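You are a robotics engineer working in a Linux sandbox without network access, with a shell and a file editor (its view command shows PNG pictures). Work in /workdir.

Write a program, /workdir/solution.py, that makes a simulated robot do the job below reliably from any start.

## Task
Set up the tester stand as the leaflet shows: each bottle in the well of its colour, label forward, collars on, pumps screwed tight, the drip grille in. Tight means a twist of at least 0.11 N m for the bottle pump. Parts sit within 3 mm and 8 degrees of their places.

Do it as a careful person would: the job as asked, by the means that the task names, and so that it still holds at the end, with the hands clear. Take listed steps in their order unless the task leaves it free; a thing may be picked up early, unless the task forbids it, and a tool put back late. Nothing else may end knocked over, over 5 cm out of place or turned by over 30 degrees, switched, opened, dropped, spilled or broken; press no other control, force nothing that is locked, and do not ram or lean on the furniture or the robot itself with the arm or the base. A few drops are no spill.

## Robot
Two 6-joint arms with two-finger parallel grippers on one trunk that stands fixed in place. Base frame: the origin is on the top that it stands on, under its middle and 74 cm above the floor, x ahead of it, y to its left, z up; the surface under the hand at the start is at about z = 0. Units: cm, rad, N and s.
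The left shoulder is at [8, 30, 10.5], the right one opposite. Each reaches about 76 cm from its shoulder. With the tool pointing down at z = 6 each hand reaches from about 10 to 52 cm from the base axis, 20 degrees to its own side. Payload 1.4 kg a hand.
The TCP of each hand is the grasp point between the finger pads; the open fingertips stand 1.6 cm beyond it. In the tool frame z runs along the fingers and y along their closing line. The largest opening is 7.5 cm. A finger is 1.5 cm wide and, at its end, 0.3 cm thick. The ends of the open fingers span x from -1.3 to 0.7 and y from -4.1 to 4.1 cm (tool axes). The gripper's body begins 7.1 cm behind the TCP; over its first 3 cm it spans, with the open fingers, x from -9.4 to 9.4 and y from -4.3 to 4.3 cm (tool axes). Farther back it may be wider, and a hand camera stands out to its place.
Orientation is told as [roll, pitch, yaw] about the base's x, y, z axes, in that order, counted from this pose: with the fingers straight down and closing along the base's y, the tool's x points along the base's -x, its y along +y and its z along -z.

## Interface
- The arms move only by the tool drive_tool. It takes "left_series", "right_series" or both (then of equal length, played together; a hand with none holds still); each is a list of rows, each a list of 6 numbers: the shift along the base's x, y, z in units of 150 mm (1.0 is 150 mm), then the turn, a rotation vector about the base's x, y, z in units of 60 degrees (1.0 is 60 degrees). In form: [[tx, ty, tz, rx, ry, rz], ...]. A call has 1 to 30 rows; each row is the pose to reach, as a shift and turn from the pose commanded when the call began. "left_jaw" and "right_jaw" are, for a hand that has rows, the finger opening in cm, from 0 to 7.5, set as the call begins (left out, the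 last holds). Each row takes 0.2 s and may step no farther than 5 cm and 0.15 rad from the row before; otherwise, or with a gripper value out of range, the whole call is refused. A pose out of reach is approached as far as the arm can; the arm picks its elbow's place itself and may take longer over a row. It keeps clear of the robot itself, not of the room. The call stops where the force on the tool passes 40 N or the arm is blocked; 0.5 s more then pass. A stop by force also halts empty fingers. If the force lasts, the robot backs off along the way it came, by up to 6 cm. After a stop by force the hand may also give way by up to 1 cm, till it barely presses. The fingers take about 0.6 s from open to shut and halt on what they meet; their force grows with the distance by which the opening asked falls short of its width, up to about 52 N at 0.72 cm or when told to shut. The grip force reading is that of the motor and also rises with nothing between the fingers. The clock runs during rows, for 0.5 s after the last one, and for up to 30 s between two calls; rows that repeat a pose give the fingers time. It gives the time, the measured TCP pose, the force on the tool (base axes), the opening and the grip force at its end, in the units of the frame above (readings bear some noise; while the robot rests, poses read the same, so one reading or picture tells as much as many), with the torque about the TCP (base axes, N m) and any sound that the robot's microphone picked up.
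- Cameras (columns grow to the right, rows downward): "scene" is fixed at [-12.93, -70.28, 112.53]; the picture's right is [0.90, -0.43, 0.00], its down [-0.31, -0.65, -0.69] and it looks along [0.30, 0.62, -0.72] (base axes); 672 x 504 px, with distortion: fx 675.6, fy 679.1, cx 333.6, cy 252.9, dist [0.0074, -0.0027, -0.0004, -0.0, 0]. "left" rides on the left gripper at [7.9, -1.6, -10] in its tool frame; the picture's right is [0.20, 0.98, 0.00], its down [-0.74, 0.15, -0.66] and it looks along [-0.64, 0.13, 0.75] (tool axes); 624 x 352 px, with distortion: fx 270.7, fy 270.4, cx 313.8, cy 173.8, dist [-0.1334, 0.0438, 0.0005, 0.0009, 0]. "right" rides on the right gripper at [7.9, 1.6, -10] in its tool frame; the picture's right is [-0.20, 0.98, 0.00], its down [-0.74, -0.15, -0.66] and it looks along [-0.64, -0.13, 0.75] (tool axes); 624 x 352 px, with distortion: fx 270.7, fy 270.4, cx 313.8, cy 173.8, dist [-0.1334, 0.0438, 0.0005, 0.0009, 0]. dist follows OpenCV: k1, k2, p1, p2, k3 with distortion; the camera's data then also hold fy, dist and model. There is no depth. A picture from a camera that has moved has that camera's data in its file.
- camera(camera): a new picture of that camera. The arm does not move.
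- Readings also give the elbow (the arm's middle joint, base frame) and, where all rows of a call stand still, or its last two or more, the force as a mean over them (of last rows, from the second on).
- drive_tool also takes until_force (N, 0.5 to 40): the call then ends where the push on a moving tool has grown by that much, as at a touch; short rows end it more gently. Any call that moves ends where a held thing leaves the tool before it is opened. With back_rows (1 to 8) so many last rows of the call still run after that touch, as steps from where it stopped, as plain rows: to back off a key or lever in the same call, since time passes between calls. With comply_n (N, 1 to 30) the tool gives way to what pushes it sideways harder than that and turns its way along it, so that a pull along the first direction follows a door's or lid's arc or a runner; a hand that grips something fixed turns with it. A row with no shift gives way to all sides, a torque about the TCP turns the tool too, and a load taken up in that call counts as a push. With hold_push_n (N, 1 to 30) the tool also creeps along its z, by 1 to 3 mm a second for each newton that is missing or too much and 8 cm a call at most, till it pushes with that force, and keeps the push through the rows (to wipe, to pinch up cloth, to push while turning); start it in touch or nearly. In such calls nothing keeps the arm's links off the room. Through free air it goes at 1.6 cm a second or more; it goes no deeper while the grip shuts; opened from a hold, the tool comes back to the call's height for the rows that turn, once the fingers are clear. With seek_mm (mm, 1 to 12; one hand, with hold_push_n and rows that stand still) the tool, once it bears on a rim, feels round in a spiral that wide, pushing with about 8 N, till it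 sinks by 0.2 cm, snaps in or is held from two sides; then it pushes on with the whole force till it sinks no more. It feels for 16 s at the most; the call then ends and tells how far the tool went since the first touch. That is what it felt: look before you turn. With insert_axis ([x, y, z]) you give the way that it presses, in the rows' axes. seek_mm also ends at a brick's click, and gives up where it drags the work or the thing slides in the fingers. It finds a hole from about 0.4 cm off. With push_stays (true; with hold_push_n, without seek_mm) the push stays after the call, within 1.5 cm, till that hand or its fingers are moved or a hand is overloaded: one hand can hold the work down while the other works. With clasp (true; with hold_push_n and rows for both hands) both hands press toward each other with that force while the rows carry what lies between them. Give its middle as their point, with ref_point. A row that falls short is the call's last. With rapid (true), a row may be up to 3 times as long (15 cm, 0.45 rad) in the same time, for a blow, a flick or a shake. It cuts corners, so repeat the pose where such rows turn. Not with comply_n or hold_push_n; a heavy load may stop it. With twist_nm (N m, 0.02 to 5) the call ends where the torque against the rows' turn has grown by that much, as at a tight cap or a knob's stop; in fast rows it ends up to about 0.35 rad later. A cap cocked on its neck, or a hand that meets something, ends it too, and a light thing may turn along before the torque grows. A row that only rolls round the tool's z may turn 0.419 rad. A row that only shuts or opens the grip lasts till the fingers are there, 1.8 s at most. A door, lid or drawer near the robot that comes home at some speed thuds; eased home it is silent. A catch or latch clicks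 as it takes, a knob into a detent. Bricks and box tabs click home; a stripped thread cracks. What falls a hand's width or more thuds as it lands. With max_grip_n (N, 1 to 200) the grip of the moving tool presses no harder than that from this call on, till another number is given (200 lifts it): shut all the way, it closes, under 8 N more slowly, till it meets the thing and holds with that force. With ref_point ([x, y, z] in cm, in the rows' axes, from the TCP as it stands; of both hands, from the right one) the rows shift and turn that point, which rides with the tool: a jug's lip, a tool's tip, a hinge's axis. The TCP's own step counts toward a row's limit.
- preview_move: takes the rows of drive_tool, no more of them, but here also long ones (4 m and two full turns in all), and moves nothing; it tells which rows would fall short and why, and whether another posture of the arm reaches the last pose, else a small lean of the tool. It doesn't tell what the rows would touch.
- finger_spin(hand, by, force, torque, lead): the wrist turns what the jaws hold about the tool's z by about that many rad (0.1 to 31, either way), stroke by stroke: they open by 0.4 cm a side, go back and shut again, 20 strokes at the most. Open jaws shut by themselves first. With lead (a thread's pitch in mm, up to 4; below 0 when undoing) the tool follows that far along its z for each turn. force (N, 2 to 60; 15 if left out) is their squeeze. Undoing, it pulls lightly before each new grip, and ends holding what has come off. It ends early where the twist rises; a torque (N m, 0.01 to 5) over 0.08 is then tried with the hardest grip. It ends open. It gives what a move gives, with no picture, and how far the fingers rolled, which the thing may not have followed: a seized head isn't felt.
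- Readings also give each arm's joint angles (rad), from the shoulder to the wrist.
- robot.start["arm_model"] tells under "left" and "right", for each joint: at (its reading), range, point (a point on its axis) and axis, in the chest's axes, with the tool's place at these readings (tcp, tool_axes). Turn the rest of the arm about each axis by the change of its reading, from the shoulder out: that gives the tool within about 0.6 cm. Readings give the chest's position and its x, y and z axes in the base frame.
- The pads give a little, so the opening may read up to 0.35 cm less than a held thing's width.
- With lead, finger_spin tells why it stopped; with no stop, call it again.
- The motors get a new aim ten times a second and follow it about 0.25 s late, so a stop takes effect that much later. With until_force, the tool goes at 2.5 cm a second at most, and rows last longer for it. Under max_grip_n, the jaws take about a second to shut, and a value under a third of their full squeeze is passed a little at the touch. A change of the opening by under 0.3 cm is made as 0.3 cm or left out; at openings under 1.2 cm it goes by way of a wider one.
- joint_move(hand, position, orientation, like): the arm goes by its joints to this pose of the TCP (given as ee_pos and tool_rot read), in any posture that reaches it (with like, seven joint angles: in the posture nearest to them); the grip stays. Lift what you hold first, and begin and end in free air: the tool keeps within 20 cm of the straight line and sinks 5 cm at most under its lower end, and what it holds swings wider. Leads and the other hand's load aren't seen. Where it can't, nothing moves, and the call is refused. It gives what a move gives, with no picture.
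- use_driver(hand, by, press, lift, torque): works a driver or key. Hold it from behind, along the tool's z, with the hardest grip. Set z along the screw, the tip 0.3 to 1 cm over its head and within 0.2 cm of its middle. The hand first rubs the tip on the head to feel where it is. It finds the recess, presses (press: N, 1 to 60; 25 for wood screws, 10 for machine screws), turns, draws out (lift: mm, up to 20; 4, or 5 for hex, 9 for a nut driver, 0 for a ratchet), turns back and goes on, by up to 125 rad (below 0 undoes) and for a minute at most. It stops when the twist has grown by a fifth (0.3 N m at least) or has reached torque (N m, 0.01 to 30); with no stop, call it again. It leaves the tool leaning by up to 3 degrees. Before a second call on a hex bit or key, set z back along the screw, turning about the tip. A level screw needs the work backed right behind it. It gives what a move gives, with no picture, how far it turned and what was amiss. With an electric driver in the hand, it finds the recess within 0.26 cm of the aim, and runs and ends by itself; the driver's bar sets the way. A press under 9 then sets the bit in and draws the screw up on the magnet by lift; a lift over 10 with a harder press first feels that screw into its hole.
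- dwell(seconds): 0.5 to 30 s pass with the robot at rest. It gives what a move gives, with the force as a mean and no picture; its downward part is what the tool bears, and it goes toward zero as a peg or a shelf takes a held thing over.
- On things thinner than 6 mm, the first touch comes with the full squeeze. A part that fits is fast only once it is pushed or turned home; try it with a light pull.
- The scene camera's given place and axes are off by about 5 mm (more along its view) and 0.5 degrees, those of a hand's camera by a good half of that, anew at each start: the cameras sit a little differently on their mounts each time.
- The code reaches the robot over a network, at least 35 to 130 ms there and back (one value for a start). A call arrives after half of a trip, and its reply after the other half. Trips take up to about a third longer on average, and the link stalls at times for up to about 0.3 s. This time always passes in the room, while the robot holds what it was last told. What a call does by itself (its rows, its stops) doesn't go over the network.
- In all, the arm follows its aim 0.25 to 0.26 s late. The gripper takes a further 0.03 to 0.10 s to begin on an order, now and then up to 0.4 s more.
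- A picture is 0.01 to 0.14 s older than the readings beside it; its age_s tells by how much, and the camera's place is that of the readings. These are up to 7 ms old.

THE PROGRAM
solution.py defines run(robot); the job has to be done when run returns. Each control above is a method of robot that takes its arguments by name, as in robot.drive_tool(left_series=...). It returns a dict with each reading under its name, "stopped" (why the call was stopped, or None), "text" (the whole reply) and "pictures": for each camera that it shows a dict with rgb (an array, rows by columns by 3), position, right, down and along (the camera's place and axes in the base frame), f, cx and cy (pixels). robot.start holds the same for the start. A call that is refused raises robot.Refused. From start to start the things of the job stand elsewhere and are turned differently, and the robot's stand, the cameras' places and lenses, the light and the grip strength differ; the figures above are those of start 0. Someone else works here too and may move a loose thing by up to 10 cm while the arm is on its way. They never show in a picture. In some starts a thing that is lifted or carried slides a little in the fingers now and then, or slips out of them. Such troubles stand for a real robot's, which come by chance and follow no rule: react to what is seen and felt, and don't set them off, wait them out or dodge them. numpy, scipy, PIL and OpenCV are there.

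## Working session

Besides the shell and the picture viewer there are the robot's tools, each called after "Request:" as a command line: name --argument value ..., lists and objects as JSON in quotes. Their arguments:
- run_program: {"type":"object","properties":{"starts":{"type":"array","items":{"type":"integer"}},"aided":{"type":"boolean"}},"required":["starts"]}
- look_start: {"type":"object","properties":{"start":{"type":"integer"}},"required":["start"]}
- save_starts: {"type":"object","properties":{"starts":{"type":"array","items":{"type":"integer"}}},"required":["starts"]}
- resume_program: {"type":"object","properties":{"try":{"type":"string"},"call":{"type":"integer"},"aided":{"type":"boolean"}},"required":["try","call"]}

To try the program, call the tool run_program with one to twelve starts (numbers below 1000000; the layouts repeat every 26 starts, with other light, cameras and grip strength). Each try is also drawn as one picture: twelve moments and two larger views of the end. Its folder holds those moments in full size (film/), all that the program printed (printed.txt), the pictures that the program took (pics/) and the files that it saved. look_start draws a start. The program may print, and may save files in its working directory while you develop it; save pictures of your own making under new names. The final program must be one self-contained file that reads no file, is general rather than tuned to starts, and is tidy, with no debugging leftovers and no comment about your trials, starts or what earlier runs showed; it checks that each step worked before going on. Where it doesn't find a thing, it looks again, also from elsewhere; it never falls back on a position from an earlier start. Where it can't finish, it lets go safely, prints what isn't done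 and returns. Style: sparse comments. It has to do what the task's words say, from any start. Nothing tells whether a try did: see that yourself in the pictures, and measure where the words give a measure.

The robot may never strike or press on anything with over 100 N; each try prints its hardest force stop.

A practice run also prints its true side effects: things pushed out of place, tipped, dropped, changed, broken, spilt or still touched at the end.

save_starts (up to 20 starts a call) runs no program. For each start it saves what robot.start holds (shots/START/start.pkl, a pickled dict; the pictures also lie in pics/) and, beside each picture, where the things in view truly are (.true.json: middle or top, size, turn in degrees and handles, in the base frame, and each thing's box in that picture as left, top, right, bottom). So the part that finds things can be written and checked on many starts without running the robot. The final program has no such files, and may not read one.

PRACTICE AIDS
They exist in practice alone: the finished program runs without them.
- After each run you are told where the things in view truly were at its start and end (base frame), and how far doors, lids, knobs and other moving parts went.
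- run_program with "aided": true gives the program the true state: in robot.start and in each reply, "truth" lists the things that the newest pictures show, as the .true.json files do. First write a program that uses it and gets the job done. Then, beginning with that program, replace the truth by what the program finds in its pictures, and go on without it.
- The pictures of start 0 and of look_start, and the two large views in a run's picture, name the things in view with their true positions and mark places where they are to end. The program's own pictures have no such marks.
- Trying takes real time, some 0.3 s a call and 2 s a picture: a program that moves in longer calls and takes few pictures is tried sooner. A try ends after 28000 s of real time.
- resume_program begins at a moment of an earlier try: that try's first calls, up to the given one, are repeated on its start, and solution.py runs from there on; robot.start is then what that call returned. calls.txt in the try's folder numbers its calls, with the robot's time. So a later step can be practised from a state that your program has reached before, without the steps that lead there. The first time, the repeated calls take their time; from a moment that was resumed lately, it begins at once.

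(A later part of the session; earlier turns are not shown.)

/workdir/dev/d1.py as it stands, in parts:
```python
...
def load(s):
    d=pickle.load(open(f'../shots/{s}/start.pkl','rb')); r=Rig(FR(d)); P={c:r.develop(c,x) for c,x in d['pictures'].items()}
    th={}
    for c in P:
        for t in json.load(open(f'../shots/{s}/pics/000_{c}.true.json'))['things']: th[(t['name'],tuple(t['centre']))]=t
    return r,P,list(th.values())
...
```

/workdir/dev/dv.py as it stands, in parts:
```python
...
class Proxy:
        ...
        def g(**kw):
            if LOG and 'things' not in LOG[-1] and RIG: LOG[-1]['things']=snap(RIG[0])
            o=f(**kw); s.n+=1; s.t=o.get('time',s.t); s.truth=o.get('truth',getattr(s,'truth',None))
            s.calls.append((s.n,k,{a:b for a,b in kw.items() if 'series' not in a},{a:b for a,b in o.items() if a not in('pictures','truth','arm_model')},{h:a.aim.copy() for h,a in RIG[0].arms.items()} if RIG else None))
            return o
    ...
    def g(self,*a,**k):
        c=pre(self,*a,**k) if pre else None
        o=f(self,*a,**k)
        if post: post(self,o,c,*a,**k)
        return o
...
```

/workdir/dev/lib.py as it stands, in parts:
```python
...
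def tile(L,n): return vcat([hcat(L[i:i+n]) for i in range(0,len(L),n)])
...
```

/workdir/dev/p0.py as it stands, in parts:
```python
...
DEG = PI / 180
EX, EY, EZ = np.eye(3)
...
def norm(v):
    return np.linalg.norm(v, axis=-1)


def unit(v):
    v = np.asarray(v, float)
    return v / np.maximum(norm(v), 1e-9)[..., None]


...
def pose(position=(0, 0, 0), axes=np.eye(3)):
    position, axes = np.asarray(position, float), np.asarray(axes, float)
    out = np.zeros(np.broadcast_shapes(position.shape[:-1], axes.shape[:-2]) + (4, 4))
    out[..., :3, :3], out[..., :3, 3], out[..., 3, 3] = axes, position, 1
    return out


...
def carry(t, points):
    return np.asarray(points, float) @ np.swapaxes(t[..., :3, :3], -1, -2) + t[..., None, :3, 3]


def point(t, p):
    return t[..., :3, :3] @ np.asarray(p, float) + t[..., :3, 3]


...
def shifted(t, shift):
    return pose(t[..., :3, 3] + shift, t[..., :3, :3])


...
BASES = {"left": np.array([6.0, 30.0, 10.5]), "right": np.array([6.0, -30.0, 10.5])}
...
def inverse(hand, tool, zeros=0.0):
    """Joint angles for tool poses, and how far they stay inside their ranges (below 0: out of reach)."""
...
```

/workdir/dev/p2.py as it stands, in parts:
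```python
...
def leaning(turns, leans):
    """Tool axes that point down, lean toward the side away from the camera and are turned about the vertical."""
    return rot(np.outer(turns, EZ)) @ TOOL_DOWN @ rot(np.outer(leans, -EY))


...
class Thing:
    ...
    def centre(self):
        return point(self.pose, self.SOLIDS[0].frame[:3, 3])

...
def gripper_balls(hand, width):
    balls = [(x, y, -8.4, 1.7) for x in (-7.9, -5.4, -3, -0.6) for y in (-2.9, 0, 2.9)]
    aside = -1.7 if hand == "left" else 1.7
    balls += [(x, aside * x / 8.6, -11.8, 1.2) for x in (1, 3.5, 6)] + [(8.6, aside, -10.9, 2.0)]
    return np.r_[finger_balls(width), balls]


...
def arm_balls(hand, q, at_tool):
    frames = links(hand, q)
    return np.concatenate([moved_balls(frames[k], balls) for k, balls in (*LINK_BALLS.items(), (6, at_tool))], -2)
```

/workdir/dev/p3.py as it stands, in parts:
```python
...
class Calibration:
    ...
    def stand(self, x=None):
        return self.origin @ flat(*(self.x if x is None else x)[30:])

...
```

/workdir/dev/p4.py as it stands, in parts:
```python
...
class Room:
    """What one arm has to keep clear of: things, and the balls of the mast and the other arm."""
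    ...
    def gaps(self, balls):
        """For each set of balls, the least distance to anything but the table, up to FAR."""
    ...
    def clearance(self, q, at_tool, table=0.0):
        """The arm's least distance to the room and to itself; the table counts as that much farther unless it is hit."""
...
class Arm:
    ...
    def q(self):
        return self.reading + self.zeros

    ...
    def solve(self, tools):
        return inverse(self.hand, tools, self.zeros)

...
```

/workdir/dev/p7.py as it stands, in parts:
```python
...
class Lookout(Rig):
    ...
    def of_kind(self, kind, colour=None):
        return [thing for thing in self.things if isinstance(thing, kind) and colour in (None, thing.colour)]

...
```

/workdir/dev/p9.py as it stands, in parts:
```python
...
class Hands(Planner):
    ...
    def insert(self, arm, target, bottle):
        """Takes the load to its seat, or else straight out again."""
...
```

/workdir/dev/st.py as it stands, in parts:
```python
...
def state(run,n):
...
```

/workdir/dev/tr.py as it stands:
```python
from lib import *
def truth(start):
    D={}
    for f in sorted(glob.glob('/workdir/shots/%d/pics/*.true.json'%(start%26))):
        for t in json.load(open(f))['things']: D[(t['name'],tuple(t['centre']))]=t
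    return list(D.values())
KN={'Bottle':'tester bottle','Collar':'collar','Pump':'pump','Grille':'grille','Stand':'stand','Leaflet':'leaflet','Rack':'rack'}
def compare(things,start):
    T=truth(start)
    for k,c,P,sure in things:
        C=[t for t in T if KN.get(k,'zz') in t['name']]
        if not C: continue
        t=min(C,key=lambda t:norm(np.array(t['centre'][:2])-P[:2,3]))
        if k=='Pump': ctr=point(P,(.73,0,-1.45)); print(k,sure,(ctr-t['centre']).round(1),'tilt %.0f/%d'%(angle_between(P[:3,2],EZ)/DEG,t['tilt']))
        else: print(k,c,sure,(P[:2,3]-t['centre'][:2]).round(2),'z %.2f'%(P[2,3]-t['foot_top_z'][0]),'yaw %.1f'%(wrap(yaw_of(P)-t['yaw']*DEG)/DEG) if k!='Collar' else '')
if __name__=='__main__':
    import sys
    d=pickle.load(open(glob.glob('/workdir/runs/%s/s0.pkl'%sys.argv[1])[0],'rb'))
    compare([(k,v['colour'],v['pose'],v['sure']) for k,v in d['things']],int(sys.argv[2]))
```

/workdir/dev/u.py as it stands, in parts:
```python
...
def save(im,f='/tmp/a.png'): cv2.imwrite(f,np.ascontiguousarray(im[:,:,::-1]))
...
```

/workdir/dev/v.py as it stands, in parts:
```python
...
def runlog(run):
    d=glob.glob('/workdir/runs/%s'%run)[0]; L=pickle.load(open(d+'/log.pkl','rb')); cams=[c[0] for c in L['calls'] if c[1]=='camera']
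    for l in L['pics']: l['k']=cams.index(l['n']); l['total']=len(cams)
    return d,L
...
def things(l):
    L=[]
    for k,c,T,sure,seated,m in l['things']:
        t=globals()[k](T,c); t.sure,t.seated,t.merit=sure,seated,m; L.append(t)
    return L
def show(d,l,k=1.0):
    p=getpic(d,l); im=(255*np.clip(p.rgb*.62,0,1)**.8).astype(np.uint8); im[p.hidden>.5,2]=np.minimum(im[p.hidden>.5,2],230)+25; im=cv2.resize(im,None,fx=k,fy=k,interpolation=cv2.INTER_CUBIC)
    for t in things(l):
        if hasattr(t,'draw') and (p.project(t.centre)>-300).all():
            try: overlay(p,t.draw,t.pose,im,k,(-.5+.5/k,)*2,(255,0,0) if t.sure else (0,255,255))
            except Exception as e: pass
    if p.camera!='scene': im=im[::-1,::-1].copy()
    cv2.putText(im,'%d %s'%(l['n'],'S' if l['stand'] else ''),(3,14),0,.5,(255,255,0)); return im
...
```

View /workdir/runs/020_start13/film.png

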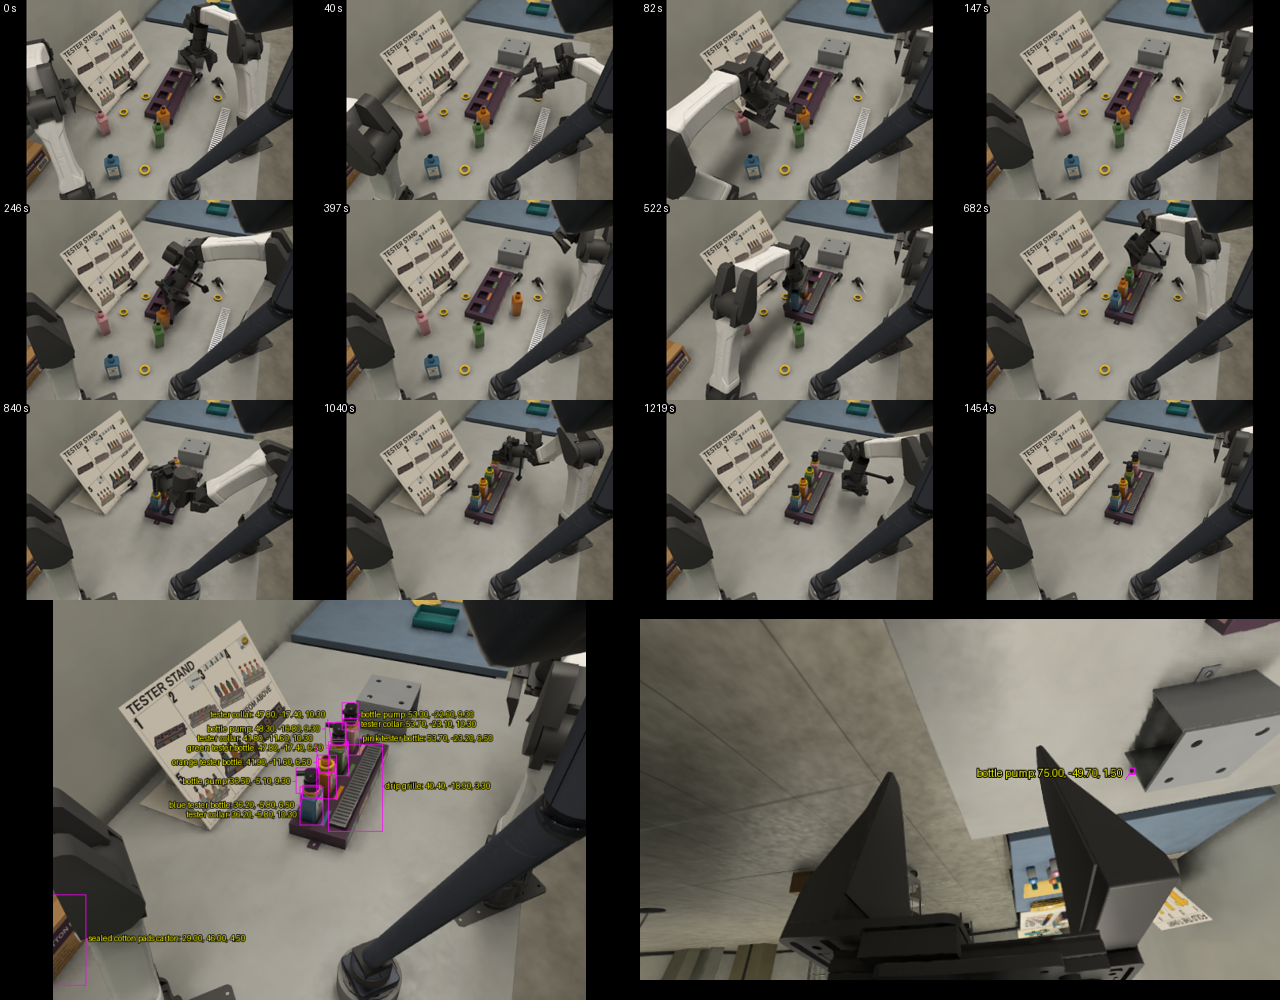

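```bash
cd /workdir/dev; cat > /tmp/q.py <<'E'
import sys; sys.path.insert(0,'/workdir/dev')
from tr import *
for z in (1.5,5,6.5,10):
  for l in (30,40,45,50,55,60,70,80,90):
    R=np.arange(40,80,.25); T=pose(np.c_[8+R,-30+0*R,z+0*R],leaning([0],[l*DEG])[0]); q,m=inverse('right',T); k=np.flatnonzero(m>.05); k0=np.flatnonzero(m>0)
    if len(k): print('z',z,'lean',l,'r',R[k].max(),R[k0].max(),'floor %.1f'%Room('right',[],[]).clearance(q[k[-1:]],gripper_balls('right',5))[0],end=' | ')
  print()
ST=pickle.load(open('stands.pkl','rb'))
for s in range(26):
    T={}
    for f in glob.glob('/workdir/runs/0[12]*_start%d/log.pkl'%s):
        L=pickle.load(open(f,'rb'))
        for l in L['pics']:
            if l['n']<42:
                for t in l['truth'] or []: T[t['name'],tuple(np.round(t['centre'][:2]))]=t
    for t in truth(s): T[t['name'],tuple(np.round(t['centre'][:2]))]=t
    T=[t for t in T.values() if any(k in t['name'] for k in('tester b','collar','pump','grille'))]
    o=[(t['name'].split()[-1],t['centre'],round(min(norm(np.array(t['centre'][:2])-b[:2]) for b in BASES.values()),1)) for t in T]
    print(s,len(T),[x for x in o if x[2]>58 or x[2]<11 or norm(np.array(x[1][:2]))<11])
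E
python /tmp/q.py; sed -n 95,191p p0.py
```

```text
z 1.5 lean 30 r 56.5 57.0 floor -0.2 | z 1.5 lean 40 r 60.75 61.25 floor -0.1 | z 1.5 lean 45 r 62.75 63.25 floor -0.0 | z 1.5 lean 50 r 64.75 65.25 floor -0.5 | z 1.5 lean 55 r 66.75 67.25 floor -1.7 | z 1.5 lean 60 r 68.25 68.75 floor -2.9 | z 1.5 lean 70 r 71.25 71.75 floor -5.3 | z 1.5 lean 80 r 73.0 73.5 floor -7.5 | z 1.5 lean 90 r 74.0 74.5 floor -9.5 | 
z 5 lean 30 r 55.25 55.75 floor 3.3 | z 5 lean 40 r 59.75 60.25 floor 3.4 | z 5 lean 45 r 62.0 62.5 floor 3.5 | z 5 lean 50 r 64.0 64.5 floor 3.0 | z 5 lean 55 r 66.0 66.5 floor 1.8 | z 5 lean 60 r 67.75 68.25 floor 0.6 | z 5 lean 70 r 70.75 71.25 floor -1.8 | z 5 lean 80 r 73.0 73.5 floor -4.0 | z 5 lean 90 r 74.25 74.75 floor -6.0 | 
z 6.5 lean 30 r 54.75 55.25 floor 4.0 | z 6.5 lean 40 r 59.25 59.75 floor 4.0 | z 6.5 lean 45 r 61.5 62.0 floor 4.0 | z 6.5 lean 50 r 63.5 64.0 floor 4.0 | z 6.5 lean 55 r 65.5 66.0 floor 3.3 | z 6.5 lean 60 r 67.5 68.0 floor 2.1 | z 6.5 lean 70 r 70.5 71.0 floor -0.3 | z 6.5 lean 80 r 73.0 73.5 floor -2.5 | z 6.5 lean 90 r 74.25 74.75 floor -4.5 | 
z 10 lean 30 r 53.0 53.75 floor 4.0 | z 10 lean 40 r 57.75 58.25 floor 4.0 | z 10 lean 45 r 60.0 60.75 floor 4.0 | z 10 lean 50 r 62.25 63.0 floor 4.0 | z 10 lean 55 r 64.5 65.0 floor 4.0 | z 10 lean 60 r 66.5 67.0 floor 4.0 | z 10 lean 70 r 69.75 70.5 floor 3.2 | z 10 lean 80 r 72.5 73.0 floor 1.0 | z 10 lean 90 r 74.0 74.5 floor -1.0 | 
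0 13 []
1 13 []
2 13 []
3 13 [('bottle', [8.4, -4.2, 5.7], np.float64(25.9))]
4 13 []
5 13 []
6 13 [('bottle', [64.7, 15.7, 5.7], np.float64(60.4)), ('bottle', [62.8, 43.2, 5.7], np.float64(58.3)), ('collar', [15.3, 24.4, 0.5], np.float64(10.9)), ('bottle', [66.9, 36.3, 5.7], np.float64(61.2))]
7 13 [('bottle', [69.5, 35.6, 5.7], np.float64(63.7)), ('bottle', [66.7, 28.1, 5.7], np.float64(60.7))]
8 13 []
9 13 []
10 14 []
11 13 []
12 13 [('collar', [12.8, -23.3, 0.5], np.float64(9.5))]
13 13 [('pump', [75.0, -49.7, 1.5], np.float64(71.8))]
14 13 [('collar', [5.0, -8.5, 0.5], np.float64(21.5))]
15 13 [('collar', [10.2, -3.3, 0.5], np.float64(27.0))]
16 13 [('bottle', [79.2, 40.0, 5.7], np.float64(73.9)), ('bottle', [79.0, 13.6, 5.7], np.float64(74.8)), ('bottle', [70.9, 23.3, 5.7], np.float64(65.2))]
17 13 []
18 13 []
19 13 []
20 13 []
21 13 []
22 12 []
23 13 []
24 13 []
25 13 []
    """The pose moved by step: a shift and a turn in its own axes."""
    return t @ pose(step[:3], rot(step[3:]))


def step_between(a, b):
    d = inv(a) @ b
    return np.concatenate([d[..., :3, 3], rotvec(d)], -1)


def blend(a, b, shares):
    shares = np.asarray(shares, float)[:, None]
    turn = rotvec(b[:3, :3] @ a[:3, :3].T)
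    return pose(a[:3, 3] + shares * (b[:3, 3] - a[:3, 3]), rot(shares * turn) @ a[:3, :3])


def grid(*axes):
    return np.stack(np.meshgrid(*axes, indexing="ij"), -1).reshape(-1, len(axes)).astype(float)


def circle(radius, z, count=24):
    a = np.arange(count) * 2 * PI / count
    return np.stack([radius * np.cos(a), radius * np.sin(a), z + 0 * a], -1)


# ---------------------------------------------------------------- kinematics

TOOL_DOWN = np.diag([-1.0, 1.0, -1.0])
FLANGE_TO_TOOL = pose((16.63, 0, -4.4), [[0, 0, 1], [0, 1, 0], [-1, 0, 0]])
UPPER_ARM, FOREARM, WRIST = 26.4, (24.5, 6.0), 7.4
BASES = {"left": np.array([6.0, 30.0, 10.5]), "right": np.array([6.0, -30.0, 10.5])}
LOWER = np.array([-2.58, -1.536, 0.035, -1.536, -1.536, -2.059])
UPPER = np.array([2.58, 2.059, 3.054, 1.536, 1.536, 2.059])


def joints_read(hand, angles):
    """Readings as (swing, shoulder, elbow, pitch, side, roll), the same senses for both arms."""
    side = 1 if hand == "right" else -1
    a = angles
    return np.array([side * a[0], a[1], a[3], a[4], side * (PI / 2 - a[5]), side * a[6]])


def hinge(axis, angle, position=(0, 0, 0)):
    i, j = (axis + 1) % 3, (axis + 2) % 3
    out = np.zeros(np.shape(angle) + (4, 4))
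    out[..., i, i] = out[..., j, j] = np.cos(angle)
    out[..., j, i], out[..., i, j] = np.sin(angle), -np.sin(angle)
    out[..., axis, axis] = out[..., 3, 3] = 1
    out[..., :3, 3] = position
    return out


def links(hand, q):
    """The poses of the six links and of the tool."""
    q = np.moveaxis(np.asarray(q, float), -1, 0)
    out = [hinge(2, q[0], BASES[hand])]
    for step in (hinge(1, q[1], (2, 0, 0)), hinge(1, q[2] - PI / 2, (0, 0, UPPER_ARM)),
                 hinge(1, q[3], (FOREARM[0], 0, FOREARM[1])), hinge(2, q[4], (WRIST, 0, 0)),
                 hinge(0, q[5]), FLANGE_TO_TOOL):
        out.append(out[-1] @ step)
    return out


def forward(hand, q):
    return links(hand, q)[-1]


def inverse(hand, tool, zeros=0.0):
    """Joint angles for tool poses, and how far they stay inside their ranges (below 0: out of reach)."""
    flange = tool @ inv(FLANGE_TO_TOOL)
    w = flange[..., :3, 3] - BASES[hand]
    swing = np.arctan2(w[..., 1], w[..., 0])
    r = (hinge(2, -swing) @ flange)[..., :3, :3]
    side = np.arcsin(np.clip(r[..., 1, 0], -1, 1))
    pitch = np.arctan2(-r[..., 2, 0], r[..., 0, 0])
    roll = np.arctan2(-r[..., 1, 2], r[..., 1, 1])
    out = np.hypot(w[..., 0], w[..., 1]) - 2 - WRIST * np.cos(pitch)
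    up = w[..., 2] + WRIST * np.sin(pitch)
    fore, crook = math.hypot(*FOREARM), math.atan2(FOREARM[1], FOREARM[0])
    cosine = (out ** 2 + up ** 2 - UPPER_ARM ** 2 - fore ** 2) / (2 * UPPER_ARM * fore)
    bend = np.arccos(np.clip(cosine, -1, 1))
    shoulder = np.arctan2(out, up) - np.arctan2(fore * np.sin(bend), UPPER_ARM + fore * np.cos(bend))
    elbow = bend + crook
    q = np.stack([swing, shoulder, elbow, pitch - shoulder - elbow + PI / 2, side, roll], -1)
    return q, np.minimum(slack(q - zeros), 0.5 * (bend - 0.35))


def slack(q):
    return np.minimum(q - LOWER, UPPER - q).min(-1)


def jacobian(hand, q):
    """The tool's step in its own axes for a small turn of each joint."""
    frames = links(hand, q)
    tool = frames[-1]
    axes = np.array([f[:3, i] for f, i in zip(frames, (2, 1, 1, 1, 2, 0))])
    levers = tool[:3, 3] - np.array([f[:3, 3] for f in frames[:6]])
    return np.vstack([(np.cross(axes, levers) @ tool[:3, :3]).T, (axes @ tool[:3, :3]).T])
```

```bash
cd /workdir/dev; grep -v "^[a-z]" ../runs/020_start16/out.txt | awk '/^#2[0-9][0-9]/{f=1} f' | cut -c1-150 | head -34; cat > bf.py <<'E'
from st import *
r,d,L,l=state('020_start13',600); t=max(r.of_kind(Pump),key=lambda t:t.centre[0]); print(t.pose.round(2), point(t.pose,(.73,0,-1.45)))
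T=[x for x in l['truth'] if 'rack' in x['name']]; print(T, r.fixtures[1].pose[:3,3])
a=r.arms['right']; R=np.random.default_rng(0); N=600000
axes=Rotation.random(N,random_state=0).as_matrix()
for name,lo,hi,w in (('head',2.5,4.0,2.7),('cap',.3,1.6,3.04),('tube',-7,-1,.44)):
    P=carry(t.pose,np.outer(R.uniform(lo,hi,N),EZ))+np.outer(R.uniform(0,.5*w/3,N),EZ); tools=pose(P-axes@(0.05,0,1.1),axes); q,m=a.solve(tools); k=np.flatnonzero(m>0.01)
    room=r.room(a,t,alone=True); g=room.clearance(q[k],gripper_balls('right',w+1),.75); skew=np.abs(np.arcsin(axes[k,:,1]@t.pose[:3,2]))/DEG
    print(name,len(k),(g>0).sum(),(g>-.5).sum())
    for j in np.argsort(-g)[:5]: print('   gap %.2f margin %.2f skew %.0f'%(g[j],m[k[j]],skew[j]),'z',axes[k[j],:,2].round(2),'y',axes[k[j],:,1].round(2),q[k[j]].round(2))
E
python bf.py
```

```text
#201   sink -0.7 True (-0.28 -0.27 0.04|-0.7 0.3 -0.2) [0.1, -1.0, 1.4]
#220 PICK green bottle left cost 4.8 lean 27 open 6.0 FINAL [41. 45.  0.] t 470
#228   held w 3.58 q 0.87 (0.04 -0.06 0.07|-0.1 -0.4 0.1)
#228 PUT green bottle left cost 1.0 lean 27 open 6.0 FINAL t 482
#234   hover (0.04 -0.01 0.15|-0.0 -0.2 0.2) S err (-0.05 -0.05 -0.02|0.1 -0.0 -0.1)
#236   sink 0.2 True (-0.31 -0.10 0.22|-0.1 0.4 0.3) [0.8, -0.2, -0.5]
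#237   sink -0.3 True (-0.09 -0.04 -0.01|-0.1 0.4 0.1) [1.0, -0.6, 4.9]
#240   SEAT green bottle True (-0.13 -0.21 0.01|-0.7 0.6 -0.2)
#254 PICK blue bottle left cost 12.1 lean 80 open 4.6 spot [-28. -28.] [79. 41.  0.] t 522
#262   held w 2.07 q 0.82 (-0.13 -0.09 0.05|-0.5 -0.5 -0.1)
#262 PUT blue bottle left cost 4.3 lean 80 open 4.5 spot [-27. -25.] t 534
#267   sink -0.7 True (0.40 0.45 0.22|0.9 -1.6 0.3) [-0.4, -0.4, 1.1]
#286 PICK blue bottle left cost 3.8 lean 36 open 7.0 FINAL [41. 51.  0.] t 578
#297   held w 4.55 q 0.84 (0.01 -0.04 0.19|-0.0 -0.2 0.1)
#297 PUT blue bottle left cost 0.3 lean 36 open 6.9 FINAL t 592
#305   hover (-0.00 -0.06 -0.09|0.1 -0.1 -0.0)  err (0.00 0.00 -0.00|-0.0 0.0 -0.0)
#309   sink 0.2 True (-0.22 0.20 -0.05|0.6 0.3 0.0) [-1.9, 0.4, 0.8]
#310   sink -0.3 True (-0.04 0.30 -0.04|0.6 0.3 -0.1) [-0.6, 0.6, 2.5]
#313   SEAT blue bottle True (-0.08 0.43 -0.13|1.0 -0.3 0.3)
#337 TROUBLE no bottle can be taken 
#337 TROUBLE no bottle can be taken 
#337 TROUBLE no bottle can be taken 
#337   doubt orange bottle [79. 14. -0.]
#341 TROUBLE no bottle can be taken 
#341 TROUBLE no bottle can be taken 
#341 TROUBLE no bottle can be taken 
#341   doubt orange bottle [79. 14. -0.]
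#359   SEAT orange bottle None (0.00 0.00 0.00|0.0 0.0 0.0)
#361   SEAT orange bottle None (0.00 0.00 0.00|0.0 0.0 0.0)
#363   SEAT orange bottle None (0.00 0.00 0.00|0.0 0.0 0.0)
#363   doubt orange bottle [45. 15.  1.]
#363 TROUBLE no bottle can be taken 
#397   SEAT orange bottle None (0.00 0.00 0.00|0.0 0.0 0.0)
#399   SEAT orange bottle None (0.00 0.00 0.00|0.0 0.0 0.0)
[[  0.07  -0.05  -1.    72.67]
 [ -0.97  -0.24  -0.05 -50.89]
 [ -0.24   0.97  -0.07   1.63]
 [  0.     0.     0.     1.  ]] [ 74.165 -51.526   1.55 ]
[] [ 62.398 -40.662   0.   ]
head 54858 0 92
   gap -0.21 margin 0.15 skew 35 z [ 0.85  0.13 -0.52] y [ 0.53 -0.04  0.85] [-0.51  1.16  0.89  0.18  0.56  1.3 ]
   gap -0.22 margin 0.11 skew 38 z [ 0.81  0.21 -0.54] y [ 0.58 -0.22  0.79] [-0.54  1.2   0.82  0.3   0.64  1.44]
   gap -0.23 margin 0.01 skew 46 z [ 0.74  0.09 -0.67] y [0.67 0.   0.74] [-0.5   1.23  0.61  0.57  0.45  1.2 ]
   gap -0.23 margin 0.08 skew 41 z [ 0.79  0.18 -0.59] y [ 0.61 -0.11  0.78] [-0.53  1.2   0.74  0.41  0.58  1.31]
   gap -0.25 margin 0.15 skew 36 z [ 0.84  0.11 -0.53] y [ 0.54 -0.03  0.84] [-0.5   1.15  0.89  0.19  0.52  1.3 ]
cap 50088 0 7
   gap -0.27 margin 0.09 skew 36 z [ 0.84  0.11 -0.53] y [ 0.54 -0.03  0.84] [-0.49  1.22  0.76  0.25  0.51  1.31]
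   gap -0.36 margin 0.02 skew 35 z [ 0.85  0.13 -0.52] y [ 0.53 -0.04  0.85] [-0.49  1.29  0.63  0.3   0.54  1.31]
   gap -0.37 margin 0.02 skew 37 z [ 0.83  0.14 -0.54] y [ 0.55 -0.09  0.83] [-0.5   1.28  0.63  0.34  0.55  1.35]
   gap -0.42 margin 0.06 skew 33 z [ 0.86  0.18 -0.48] y [ 0.49 -0.03  0.87] [-0.51  1.26  0.72  0.22  0.62  1.31]
   gap -0.42 margin 0.07 skew 32 z [ 0.87  0.16 -0.47] y [ 0.49 -0.14  0.86] [-0.5   1.27  0.72  0.17  0.59  1.43]
tube 26577 0 0
   gap -0.65 margin 0.03 skew 27 z [ 0.88 -0.03 -0.48] y [ 0.43 -0.4   0.81] [-0.43  1.33  0.65  0.12  0.34  1.77]
   gap -0.67 margin 0.02 skew 36 z [ 0.84 -0.07 -0.54] y [ 0.54 -0.07  0.84] [-0.42  1.28  0.63  0.26  0.29  1.41]
   gap -0.70 margin 0.01 skew 33 z [ 0.85  0.1  -0.52] y [ 0.51 -0.41  0.76] [-0.47  1.33  0.61  0.27  0.49  1.72]
   gap -0.71 margin 0.04 skew 27 z [ 0.88 -0.04 -0.47] y [ 0.42 -0.41  0.81] [-0.42  1.33  0.66  0.11  0.33  1.78]
   gap -0.72 margin 0.04 skew 39 z [ 0.8  -0.14 -0.58] y [ 0.58 -0.08  0.81] [-0.4   1.24  0.67  0.29  0.19  1.42]
```

```bash
cd /workdir/dev; grep -v "^[a-z]" ../runs/020_start3/out.txt | awk '/^#717/{f=1} f' | grep -v "turn \|SEAT pump None" | cut -c1-150 | head -52; python v.py 020_start3 1.2 837 859 866 915
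```

```text
#717 TROUBLE no pump can be taken 
#717 TROUBLE no pump can be taken 
#717 PICK pump left cost 21.2 lean 60 open 2.2 spot [  7. -17.] [42.  7.  1.] t 1212
#728   load False q 0.80 (0.00 0.00 0.00|0.0 0.0 0.0)
#728   held w 0.37 q 0.80 (0.12 0.00 0.04|0.1 0.0 -0.1)
#728 PUT pump left cost 4.1 lean 60 open 2.8 spot [  8. -17.] t 1241
#730   load False q 0.80 (0.00 0.00 0.00|0.0 0.0 0.0)
#733   sink -0.7 True (0.07 0.03 0.19|-0.7 -0.1 0.2) [-0.9, 1.9, 5.8]
#737 PICK pump right cost 7.5 lean 73 open 5.4 FINAL [ 22. -20.   2.] t 1254
#747   held w 3.01 q 0.80 (0.15 0.01 0.17|-1.2 0.7 -0.8)
#747 PUT pump right cost 0.2 lean 72 open 5.4 FINAL t 1271
#753   hover (-0.13 -0.13 0.17|-0.4 0.5 -0.0)  err (0.00 0.00 0.00|0.0 0.0 0.0)
#756   sink 4.8 True (-0.08 -0.05 4.80|0.1 0.2 -0.2) [0.9, 0.4, 0.3]
#766   hover (-0.10 0.00 -0.28|-0.0 0.1 0.0)  err (-0.18 0.26 -0.36|0.0 -0.0 0.0)
#767   sink -0.2 True (-0.05 -0.16 0.27|-0.4 0.1 0.0) [-0.4, 0.3, 2.0]
#770   SEAT pump True (-0.03 0.15 0.07|-1.7 -1.3 -4.8)
#834 PICK pump left cost 15.6 lean -90 open 5.4 spot [-36. -11.] [40.  6.  2.] t 1412
#837   doubt pump [40.  6.  2.]
#837 TROUBLE the pump is not seen where it was 
#857 TROUBLE no pump can be taken 
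#857 PICK pump left cost 11.4 lean -78 open 4.1 FINAL [41. -1.  3.] t 1478
#859   doubt pump [41. -1.  3.]
#859 TROUBLE the pump is not seen where it was 
#864 PICK pump left cost 15.6 lean -78 open 4.1 spot [-33.  -5.] [41. -1.  3.] t 1499
#866   doubt pump [41. -1.  3.]
#866 TROUBLE the pump is not seen where it was 
#904   doubt pump [28.  2. 11.]
#904 TROUBLE no pump can be taken 
#913 TROUBLE no pump can be taken 
#913 PICK pump right cost 16.1 lean 60 open 2.2 spot [ 32. -26.] [ 31. -14.   6.] t 1612
#915   doubt pump [ 31. -14.   6.]
#915 TROUBLE the pump is not seen where it was 
#935 TROUBLE no pump can be taken 
#935 TROUBLE no pump can be taken 
#935 TROUBLE no pump can be taken 
#935   doubt pump [41. -0.  2.]
#948 TROUBLE no pump can be taken 
#948 PICK pump left cost 11.2 lean -78 open 4.1 FINAL [41. -1.  3.] t 1708
#950   doubt pump [41. -1.  3.]
#950 TROUBLE the pump is not seen where it was 
#968 TROUBLE no pump can be taken 
#968 TROUBLE no pump can be taken 
#968 PICK pump left cost 18.6 lean -85 open 2.2 spot [ -6. -23.] [40. -2.  3.] t 1759
#970   doubt pump [40. -2.  3.]
#970 TROUBLE the pump is not seen where it was 
#1010   doubt pump [28.  2. 11.]
#1010 TROUBLE no pump can be taken 
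#1041 TROUBLE no pump can be taken 
#1041 PICK pump left cost 13.6 lean -90 open 5.4 spot [ -3. -14.] [42. -1.  1.] t 1930
#1043   doubt pump [42. -1.  1.]
#1043 TROUBLE the pump is not seen where it was 
#1085   doubt pump [28.  2. 11.]
```

View /tmp/a.png

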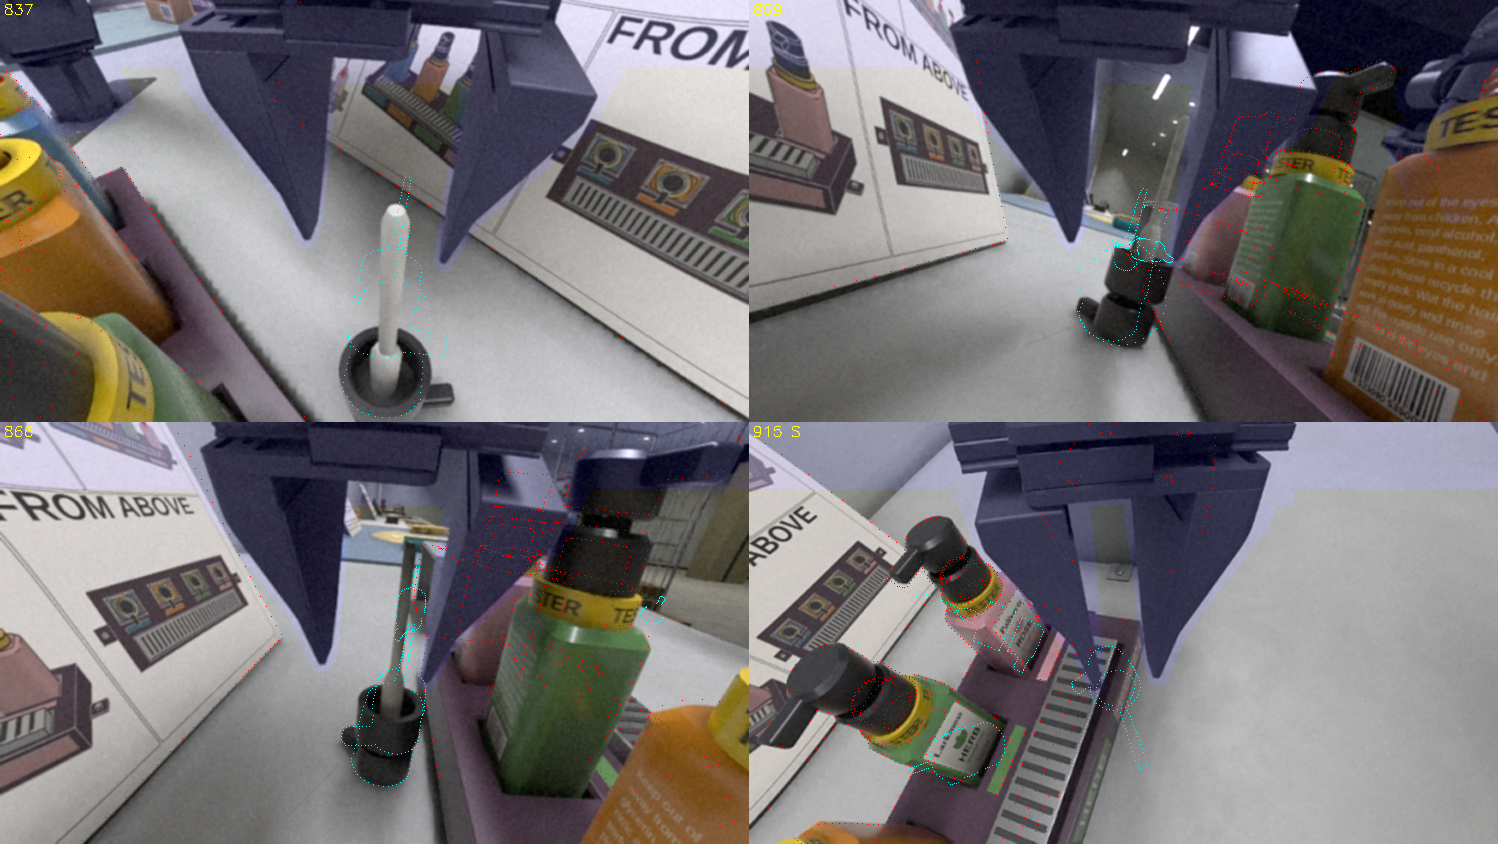

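```bash
cd /workdir/dev; cat > /tmp/q.py <<'E'
import sys; sys.path.insert(0,'/workdir/dev')
from v import *
d,L=runlog('020_start15'); c=np.array([25.6,9.3,1.8]); C=[]
print([t for l in L['pics'][-3:] for t in l['truth'] if 'grille' in t['name']][:1])
for l in L['pics']:
    if l['n']>52 and l['cam']!='scene':
        v=l['pose'][:3,3]-c; 
        if -unit(v)@l['pose'][:3,2]>.8: C.append((norm(v),l['n'],unit(v).round(1)))
C.sort(key=lambda x:x[0]); A=[x for x in C if x[2][0]>.1][:2]+[x for x in C if x[2][0]<-.4][:2]+[x for x in C if x[2][2]>.85][:2]; print(A)
save(tile([show(d,[l for l in L['pics'] if l['n']==x[1]][0],1.2) for x in A],2))
from tr import truth
print({(t['name'],t['tilt']) for s in range(26) for t in truth(s) if 'pump' not in t['name'] and t.get('tilt',0)>3})
E
python /tmp/q.py
```

```text
[{'name': 'drip grille', 'centre': [25.6, 9.3, 1.8], 'size': [28.0, 3.6, 1.4], 'yaw': -93.0, 'tilt': 90, 'foot_top_z': [0.0, 3.6]}]
[(np.float64(24.30376956456938), 409, array([0.3, 0.2, 0.9])), (np.float64(24.569363319758946), 489, array([0.3, 0.1, 0.9])), (np.float64(25.17808157531501), 59, array([-0.5,  0. ,  0.9])), (np.float64(31.32966055261928), 521, array([-0.5,  0.5,  0.7])), (np.float64(24.156836705485038), 232, array([-0.3,  0.3,  0.9])), (np.float64(24.240215720020185), 664, array([-0.4,  0.3,  0.9]))]
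set()
```

View /tmp/a.png

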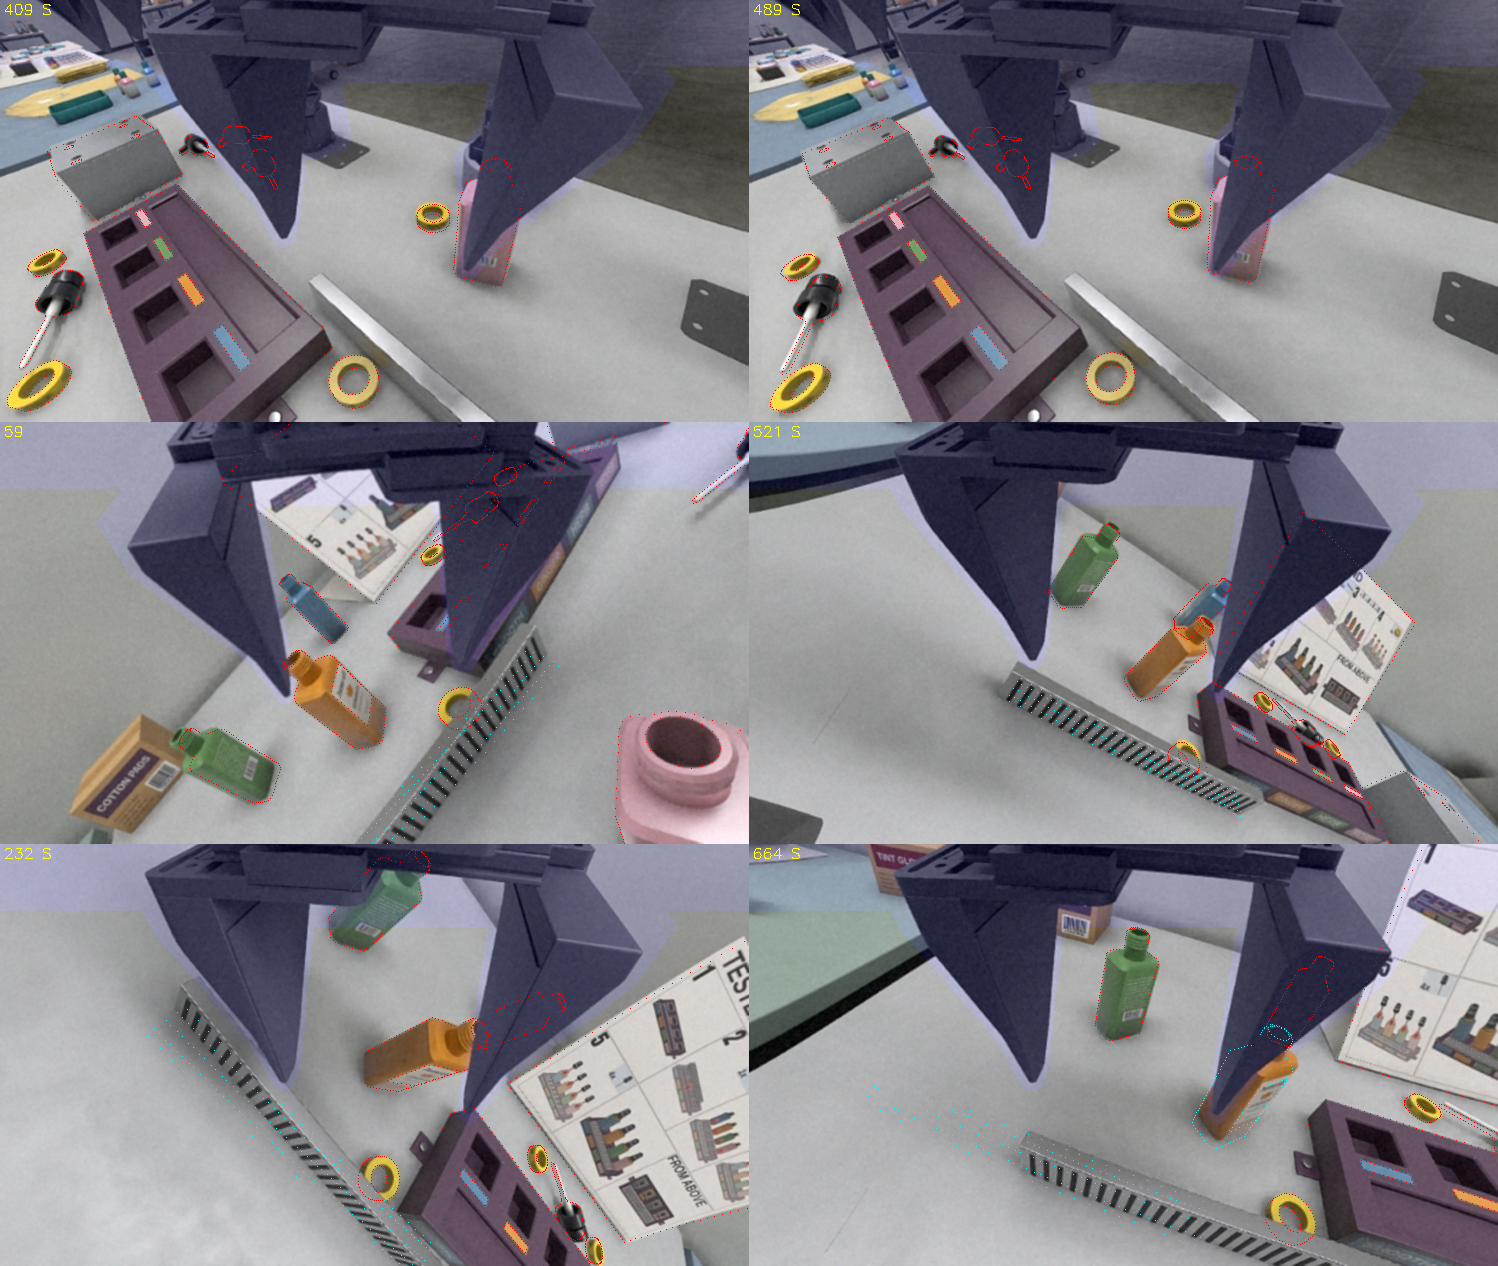

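```bash
cd /workdir/dev; cat > dr.py <<'E'
from v import *
for run in sys.argv[1:]:
  for f in sorted(glob.glob('/workdir/runs/%s/log.pkl'%run)):
    L=pickle.load(open(f,'rb'))
    for c in L['calls']:
        s=c[3].get('stopped')
        if s and 'left the tool' in s:
            h='left' if '(left' in s else 'right'; l=[l for l in L['pics'] if l['n']<c[0]][-1]; p=np.array(c[3][h+'_ee_pos']); th=things(l); t=min(th[4:],key=lambda t:norm((t.pose-l['tool']@l['grip'][h])[:3,3])) if h in l['grip'] and l['tool'] is not None else None
            key={'Bottle':str(t),'Collar':'collar','Pump':'pump','Grille':'grille'}.get(type(t).__name__,'zz').split()[0]
            T=[x for m in L['pics'] if c[0]<m['n']<c[0]+14 for x in m['truth'] or [] if key in x['name']]; x=min(T,key=lambda x:norm(np.array(x['centre'][:2])-p[:2])) if T else None
            print(f.split('/')[-2],c[0],t,'tcp',p,'w',c[3][h+'_gripper_width'],x and (x['centre'],x['tilt']))
E
python dr.py '01[6-9]*' '020*'
```

```text
016_start4 136 None tcp [ 37.27 -14.02  15.8 ] w 0.0 None
016_start4 147 None tcp [ 37.15 -14.21  15.87] w 0.72 None
016_start4 154 None tcp [ 37.27 -14.1   15.84] w 0.0 None
016_start4 163 None tcp [ 37.09 -14.26  15.9 ] w 0.61 None
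016_start4 178 None tcp [ 37.23 -14.1   15.83] w 0.0 None
016_start4 196 None tcp [ 37.24 -14.28  15.86] w 0.0 None
016_start4 203 None tcp [ 37.24 -14.2   15.76] w 0.0 None
016_start4 213 None tcp [ 37.22 -13.72  15.85] w 0.0 None
016_start4 224 None tcp [ 37.2  -13.99  15.84] w 0.0 None
016_start4 240 None tcp [ 37.25 -14.09  15.88] w 0.04 None
016_start6 136 None tcp [33.58  2.12 15.68] w 0.0 None
019_start10 339 None tcp [43.43  1.29 10.94] w 2.04 None
019_start10 340 None tcp [ 41.28 -38.1   17.85] w 0.0 None
019_start11 138 pink bottle tcp [17.86  2.92 20.88] w 0.0 ([22.4, 14.4, 2.3], 90)
019_start2 254 collar tcp [ 46.89 -32.89  22.45] w 0.0 ([49.6, -33.9, 0.5], 0)
019_start8 649 pump tcp [ 33.03 -54.8   21.56] w 0.0 ([39.1, -34.4, 1.6], 94)
019_start9 175 green bottle tcp [14.11 -0.22 12.19] w 1.07 ([21.8, -7.8, 1.8], 90)
020_start10 112 blue bottle tcp [39.99 24.65 25.1 ] w 0.0 ([53.0, 30.1, 2.3], 90)
020_start10 599 pump tcp [15.13 52.66  6.27] w 0.0 ([17.0, 53.4, 1.5], 94)
020_start12 197 collar tcp [ 21.49 -51.9   10.75] w 0.0 ([16.1, -53.1, 0.5], 0)
020_start15 51 grille tcp [28.93  3.14 18.56] w 0.0 ([25.6, 9.3, 1.8], 90)
020_start3 161 blue bottle tcp [16.6  14.46 19.81] w 0.0 ([22.5, 12.3, 5.0], 90)
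020_start5 210 pink bottle tcp [24.25 16.35 22.19] w 0.0 ([22.9, 14.7, 2.3], 90)
020_start5 245 pink bottle tcp [ 17.86 -11.21  19.07] w 0.0 ([21.1, -17.0, 1.8], 90)
020_start8 2402 None tcp [36.65 -2.95 15.73] w 2.66 None
```

```bash
cd /workdir/dev; cat > bf.py <<'E'
from st import *
r,d,L,l=state('020_start13',600); t=max(r.of_kind(Pump),key=lambda t:t.centre[0]); t.pose=shifted(t.pose,np.array([75,-49.7,1.5])-point(t.pose,(.73,0,-1.45)))
T=[x for l in L['pics'][:60] for x in l['truth'] or [] if 'pump' in x['name'] and x['centre'][0]>70][:1]; print(T,t.pose.round(2))
S=pickle.load(open('stands.pkl','rb')); print(S[13],r.stand.pose[:3,3])
a=r.arms['right']; R=np.random.default_rng(0); N=1000000
axes=Rotation.random(N,random_state=0).as_matrix()
for name,P,w,ax in (('head',np.outer(R.uniform(2.8,4,N),EZ),2.7,2),('spout',np.outer(R.uniform(2,2.8,N),EX)+3.7*EZ,.75,0),('hook',np.outer(R.uniform(2,2.8,N),EX)+2.5*EZ,-1,0)):
    P=carry(t.pose,P)+np.outer(R.uniform(0,.3,N),EZ); tools=pose(P-axes@(0.05,0,1.3),axes); q,m=a.solve(tools); skew=np.abs(np.arcsin(axes[:,:,1]@t.pose[:3,ax]))/DEG
    k=np.flatnonzero((m>0.0)&((skew<35)|(w<0)))
    room=r.room(a,t,alone=True); g=room.clearance(q[k],gripper_balls('right',w+1),.75)
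    print(name,len(k),(g>0).sum(),(g>-.5).sum())
    for lim in (.3,.5,.7,1):
        j=np.argmax(g-9*(np.abs(axes[k,2,1])>lim)); B=arm_balls('right',q[k[j]],gripper_balls('right',w+1))
        print('   gap %.2f margin %.2f skew %.0f'%(g[j],m[k[j]],skew[k[j]]),'z',axes[k[j],:,2].round(2),'y',axes[k[j],:,1].round(2),'rack %.2f floor %.2f'%(Room('right',[r.fixtures[1]],[]).gaps(B[None])[0],(B[:,2]-B[:,3]).min()))
E
python bf.py
```

```text
[{'name': 'bottle pump', 'centre': [75.0, -49.7, 1.5], 'size': [3.1, 4.6, 11.4], 'yaw': -96.0, 'tilt': 93, 'foot_top_z': [-0.9, 3.8]}] [[  0.07  -0.05  -1.    73.51]
 [ -0.97  -0.24  -0.05 -49.07]
 [ -0.24   0.97  -0.07   1.58]
 [  0.     0.     0.     1.  ]]
[[  0.71    0.704   0.     43.189]
 [ -0.704   0.71    0.001 -17.022]
 [  0.001  -0.001   1.      0.595]
 [  0.      0.      0.      1.   ]] [ 42.576 -17.463   0.   ]
head 70094 0 1
   gap -2.02 margin 0.01 skew 2 z [ 0.81  0.2  -0.56] y [-0.09  0.97  0.21] rack -1.83 floor -0.26
   gap -1.52 margin 0.04 skew 13 z [ 0.82  0.18 -0.54] y [0.14 0.86 0.5 ] rack -1.37 floor 0.13
   gap -1.37 margin 0.11 skew 1 z [ 0.87  0.37 -0.33] y [-0.06  0.74  0.67] rack -1.13 floor -0.88
   gap -0.48 margin 0.05 skew 35 z [ 0.83  0.27 -0.49] y [ 0.51 -0.    0.86] rack -0.33 floor -0.42
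spout 60201 1 131
   gap -4.66 margin 0.09 skew 24 z [ 0.44 -0.81 -0.39] y [ 0.87  0.49 -0.02] rack -4.44 floor -4.22
   gap -0.60 margin 0.03 skew 32 z [ 0.72  0.17 -0.67] y [ 0.6  -0.63  0.49] rack -0.36 floor -0.10
   gap -0.12 margin 0.02 skew 12 z [ 0.75  0.12 -0.65] y [ 0.65 -0.34  0.68] rack 0.25 floor -0.12
   gap 0.66 margin 0.01 skew 1 z [ 0.79  0.19 -0.58] y [ 0.6  -0.16  0.78] rack 0.80 floor -0.00
hook 86920 2 30
   gap -1.62 margin 0.01 skew 73 z [ 0.81 -0.01 -0.58] y [0.22 0.93 0.3 ] rack -1.38 floor -0.08
   gap -0.91 margin 0.03 skew 71 z [ 0.86  0.12 -0.5 ] y [0.15 0.87 0.48] rack -0.67 floor -0.43
   gap -0.50 margin 0.00 skew 15 z [ 0.78  0.14 -0.61] y [ 0.61 -0.39  0.69] rack -0.26 floor 0.21
   gap 0.09 margin 0.03 skew 1 z [ 0.81  0.1  -0.58] y [ 0.59 -0.17  0.79] rack 0.39 floor 0.45
```

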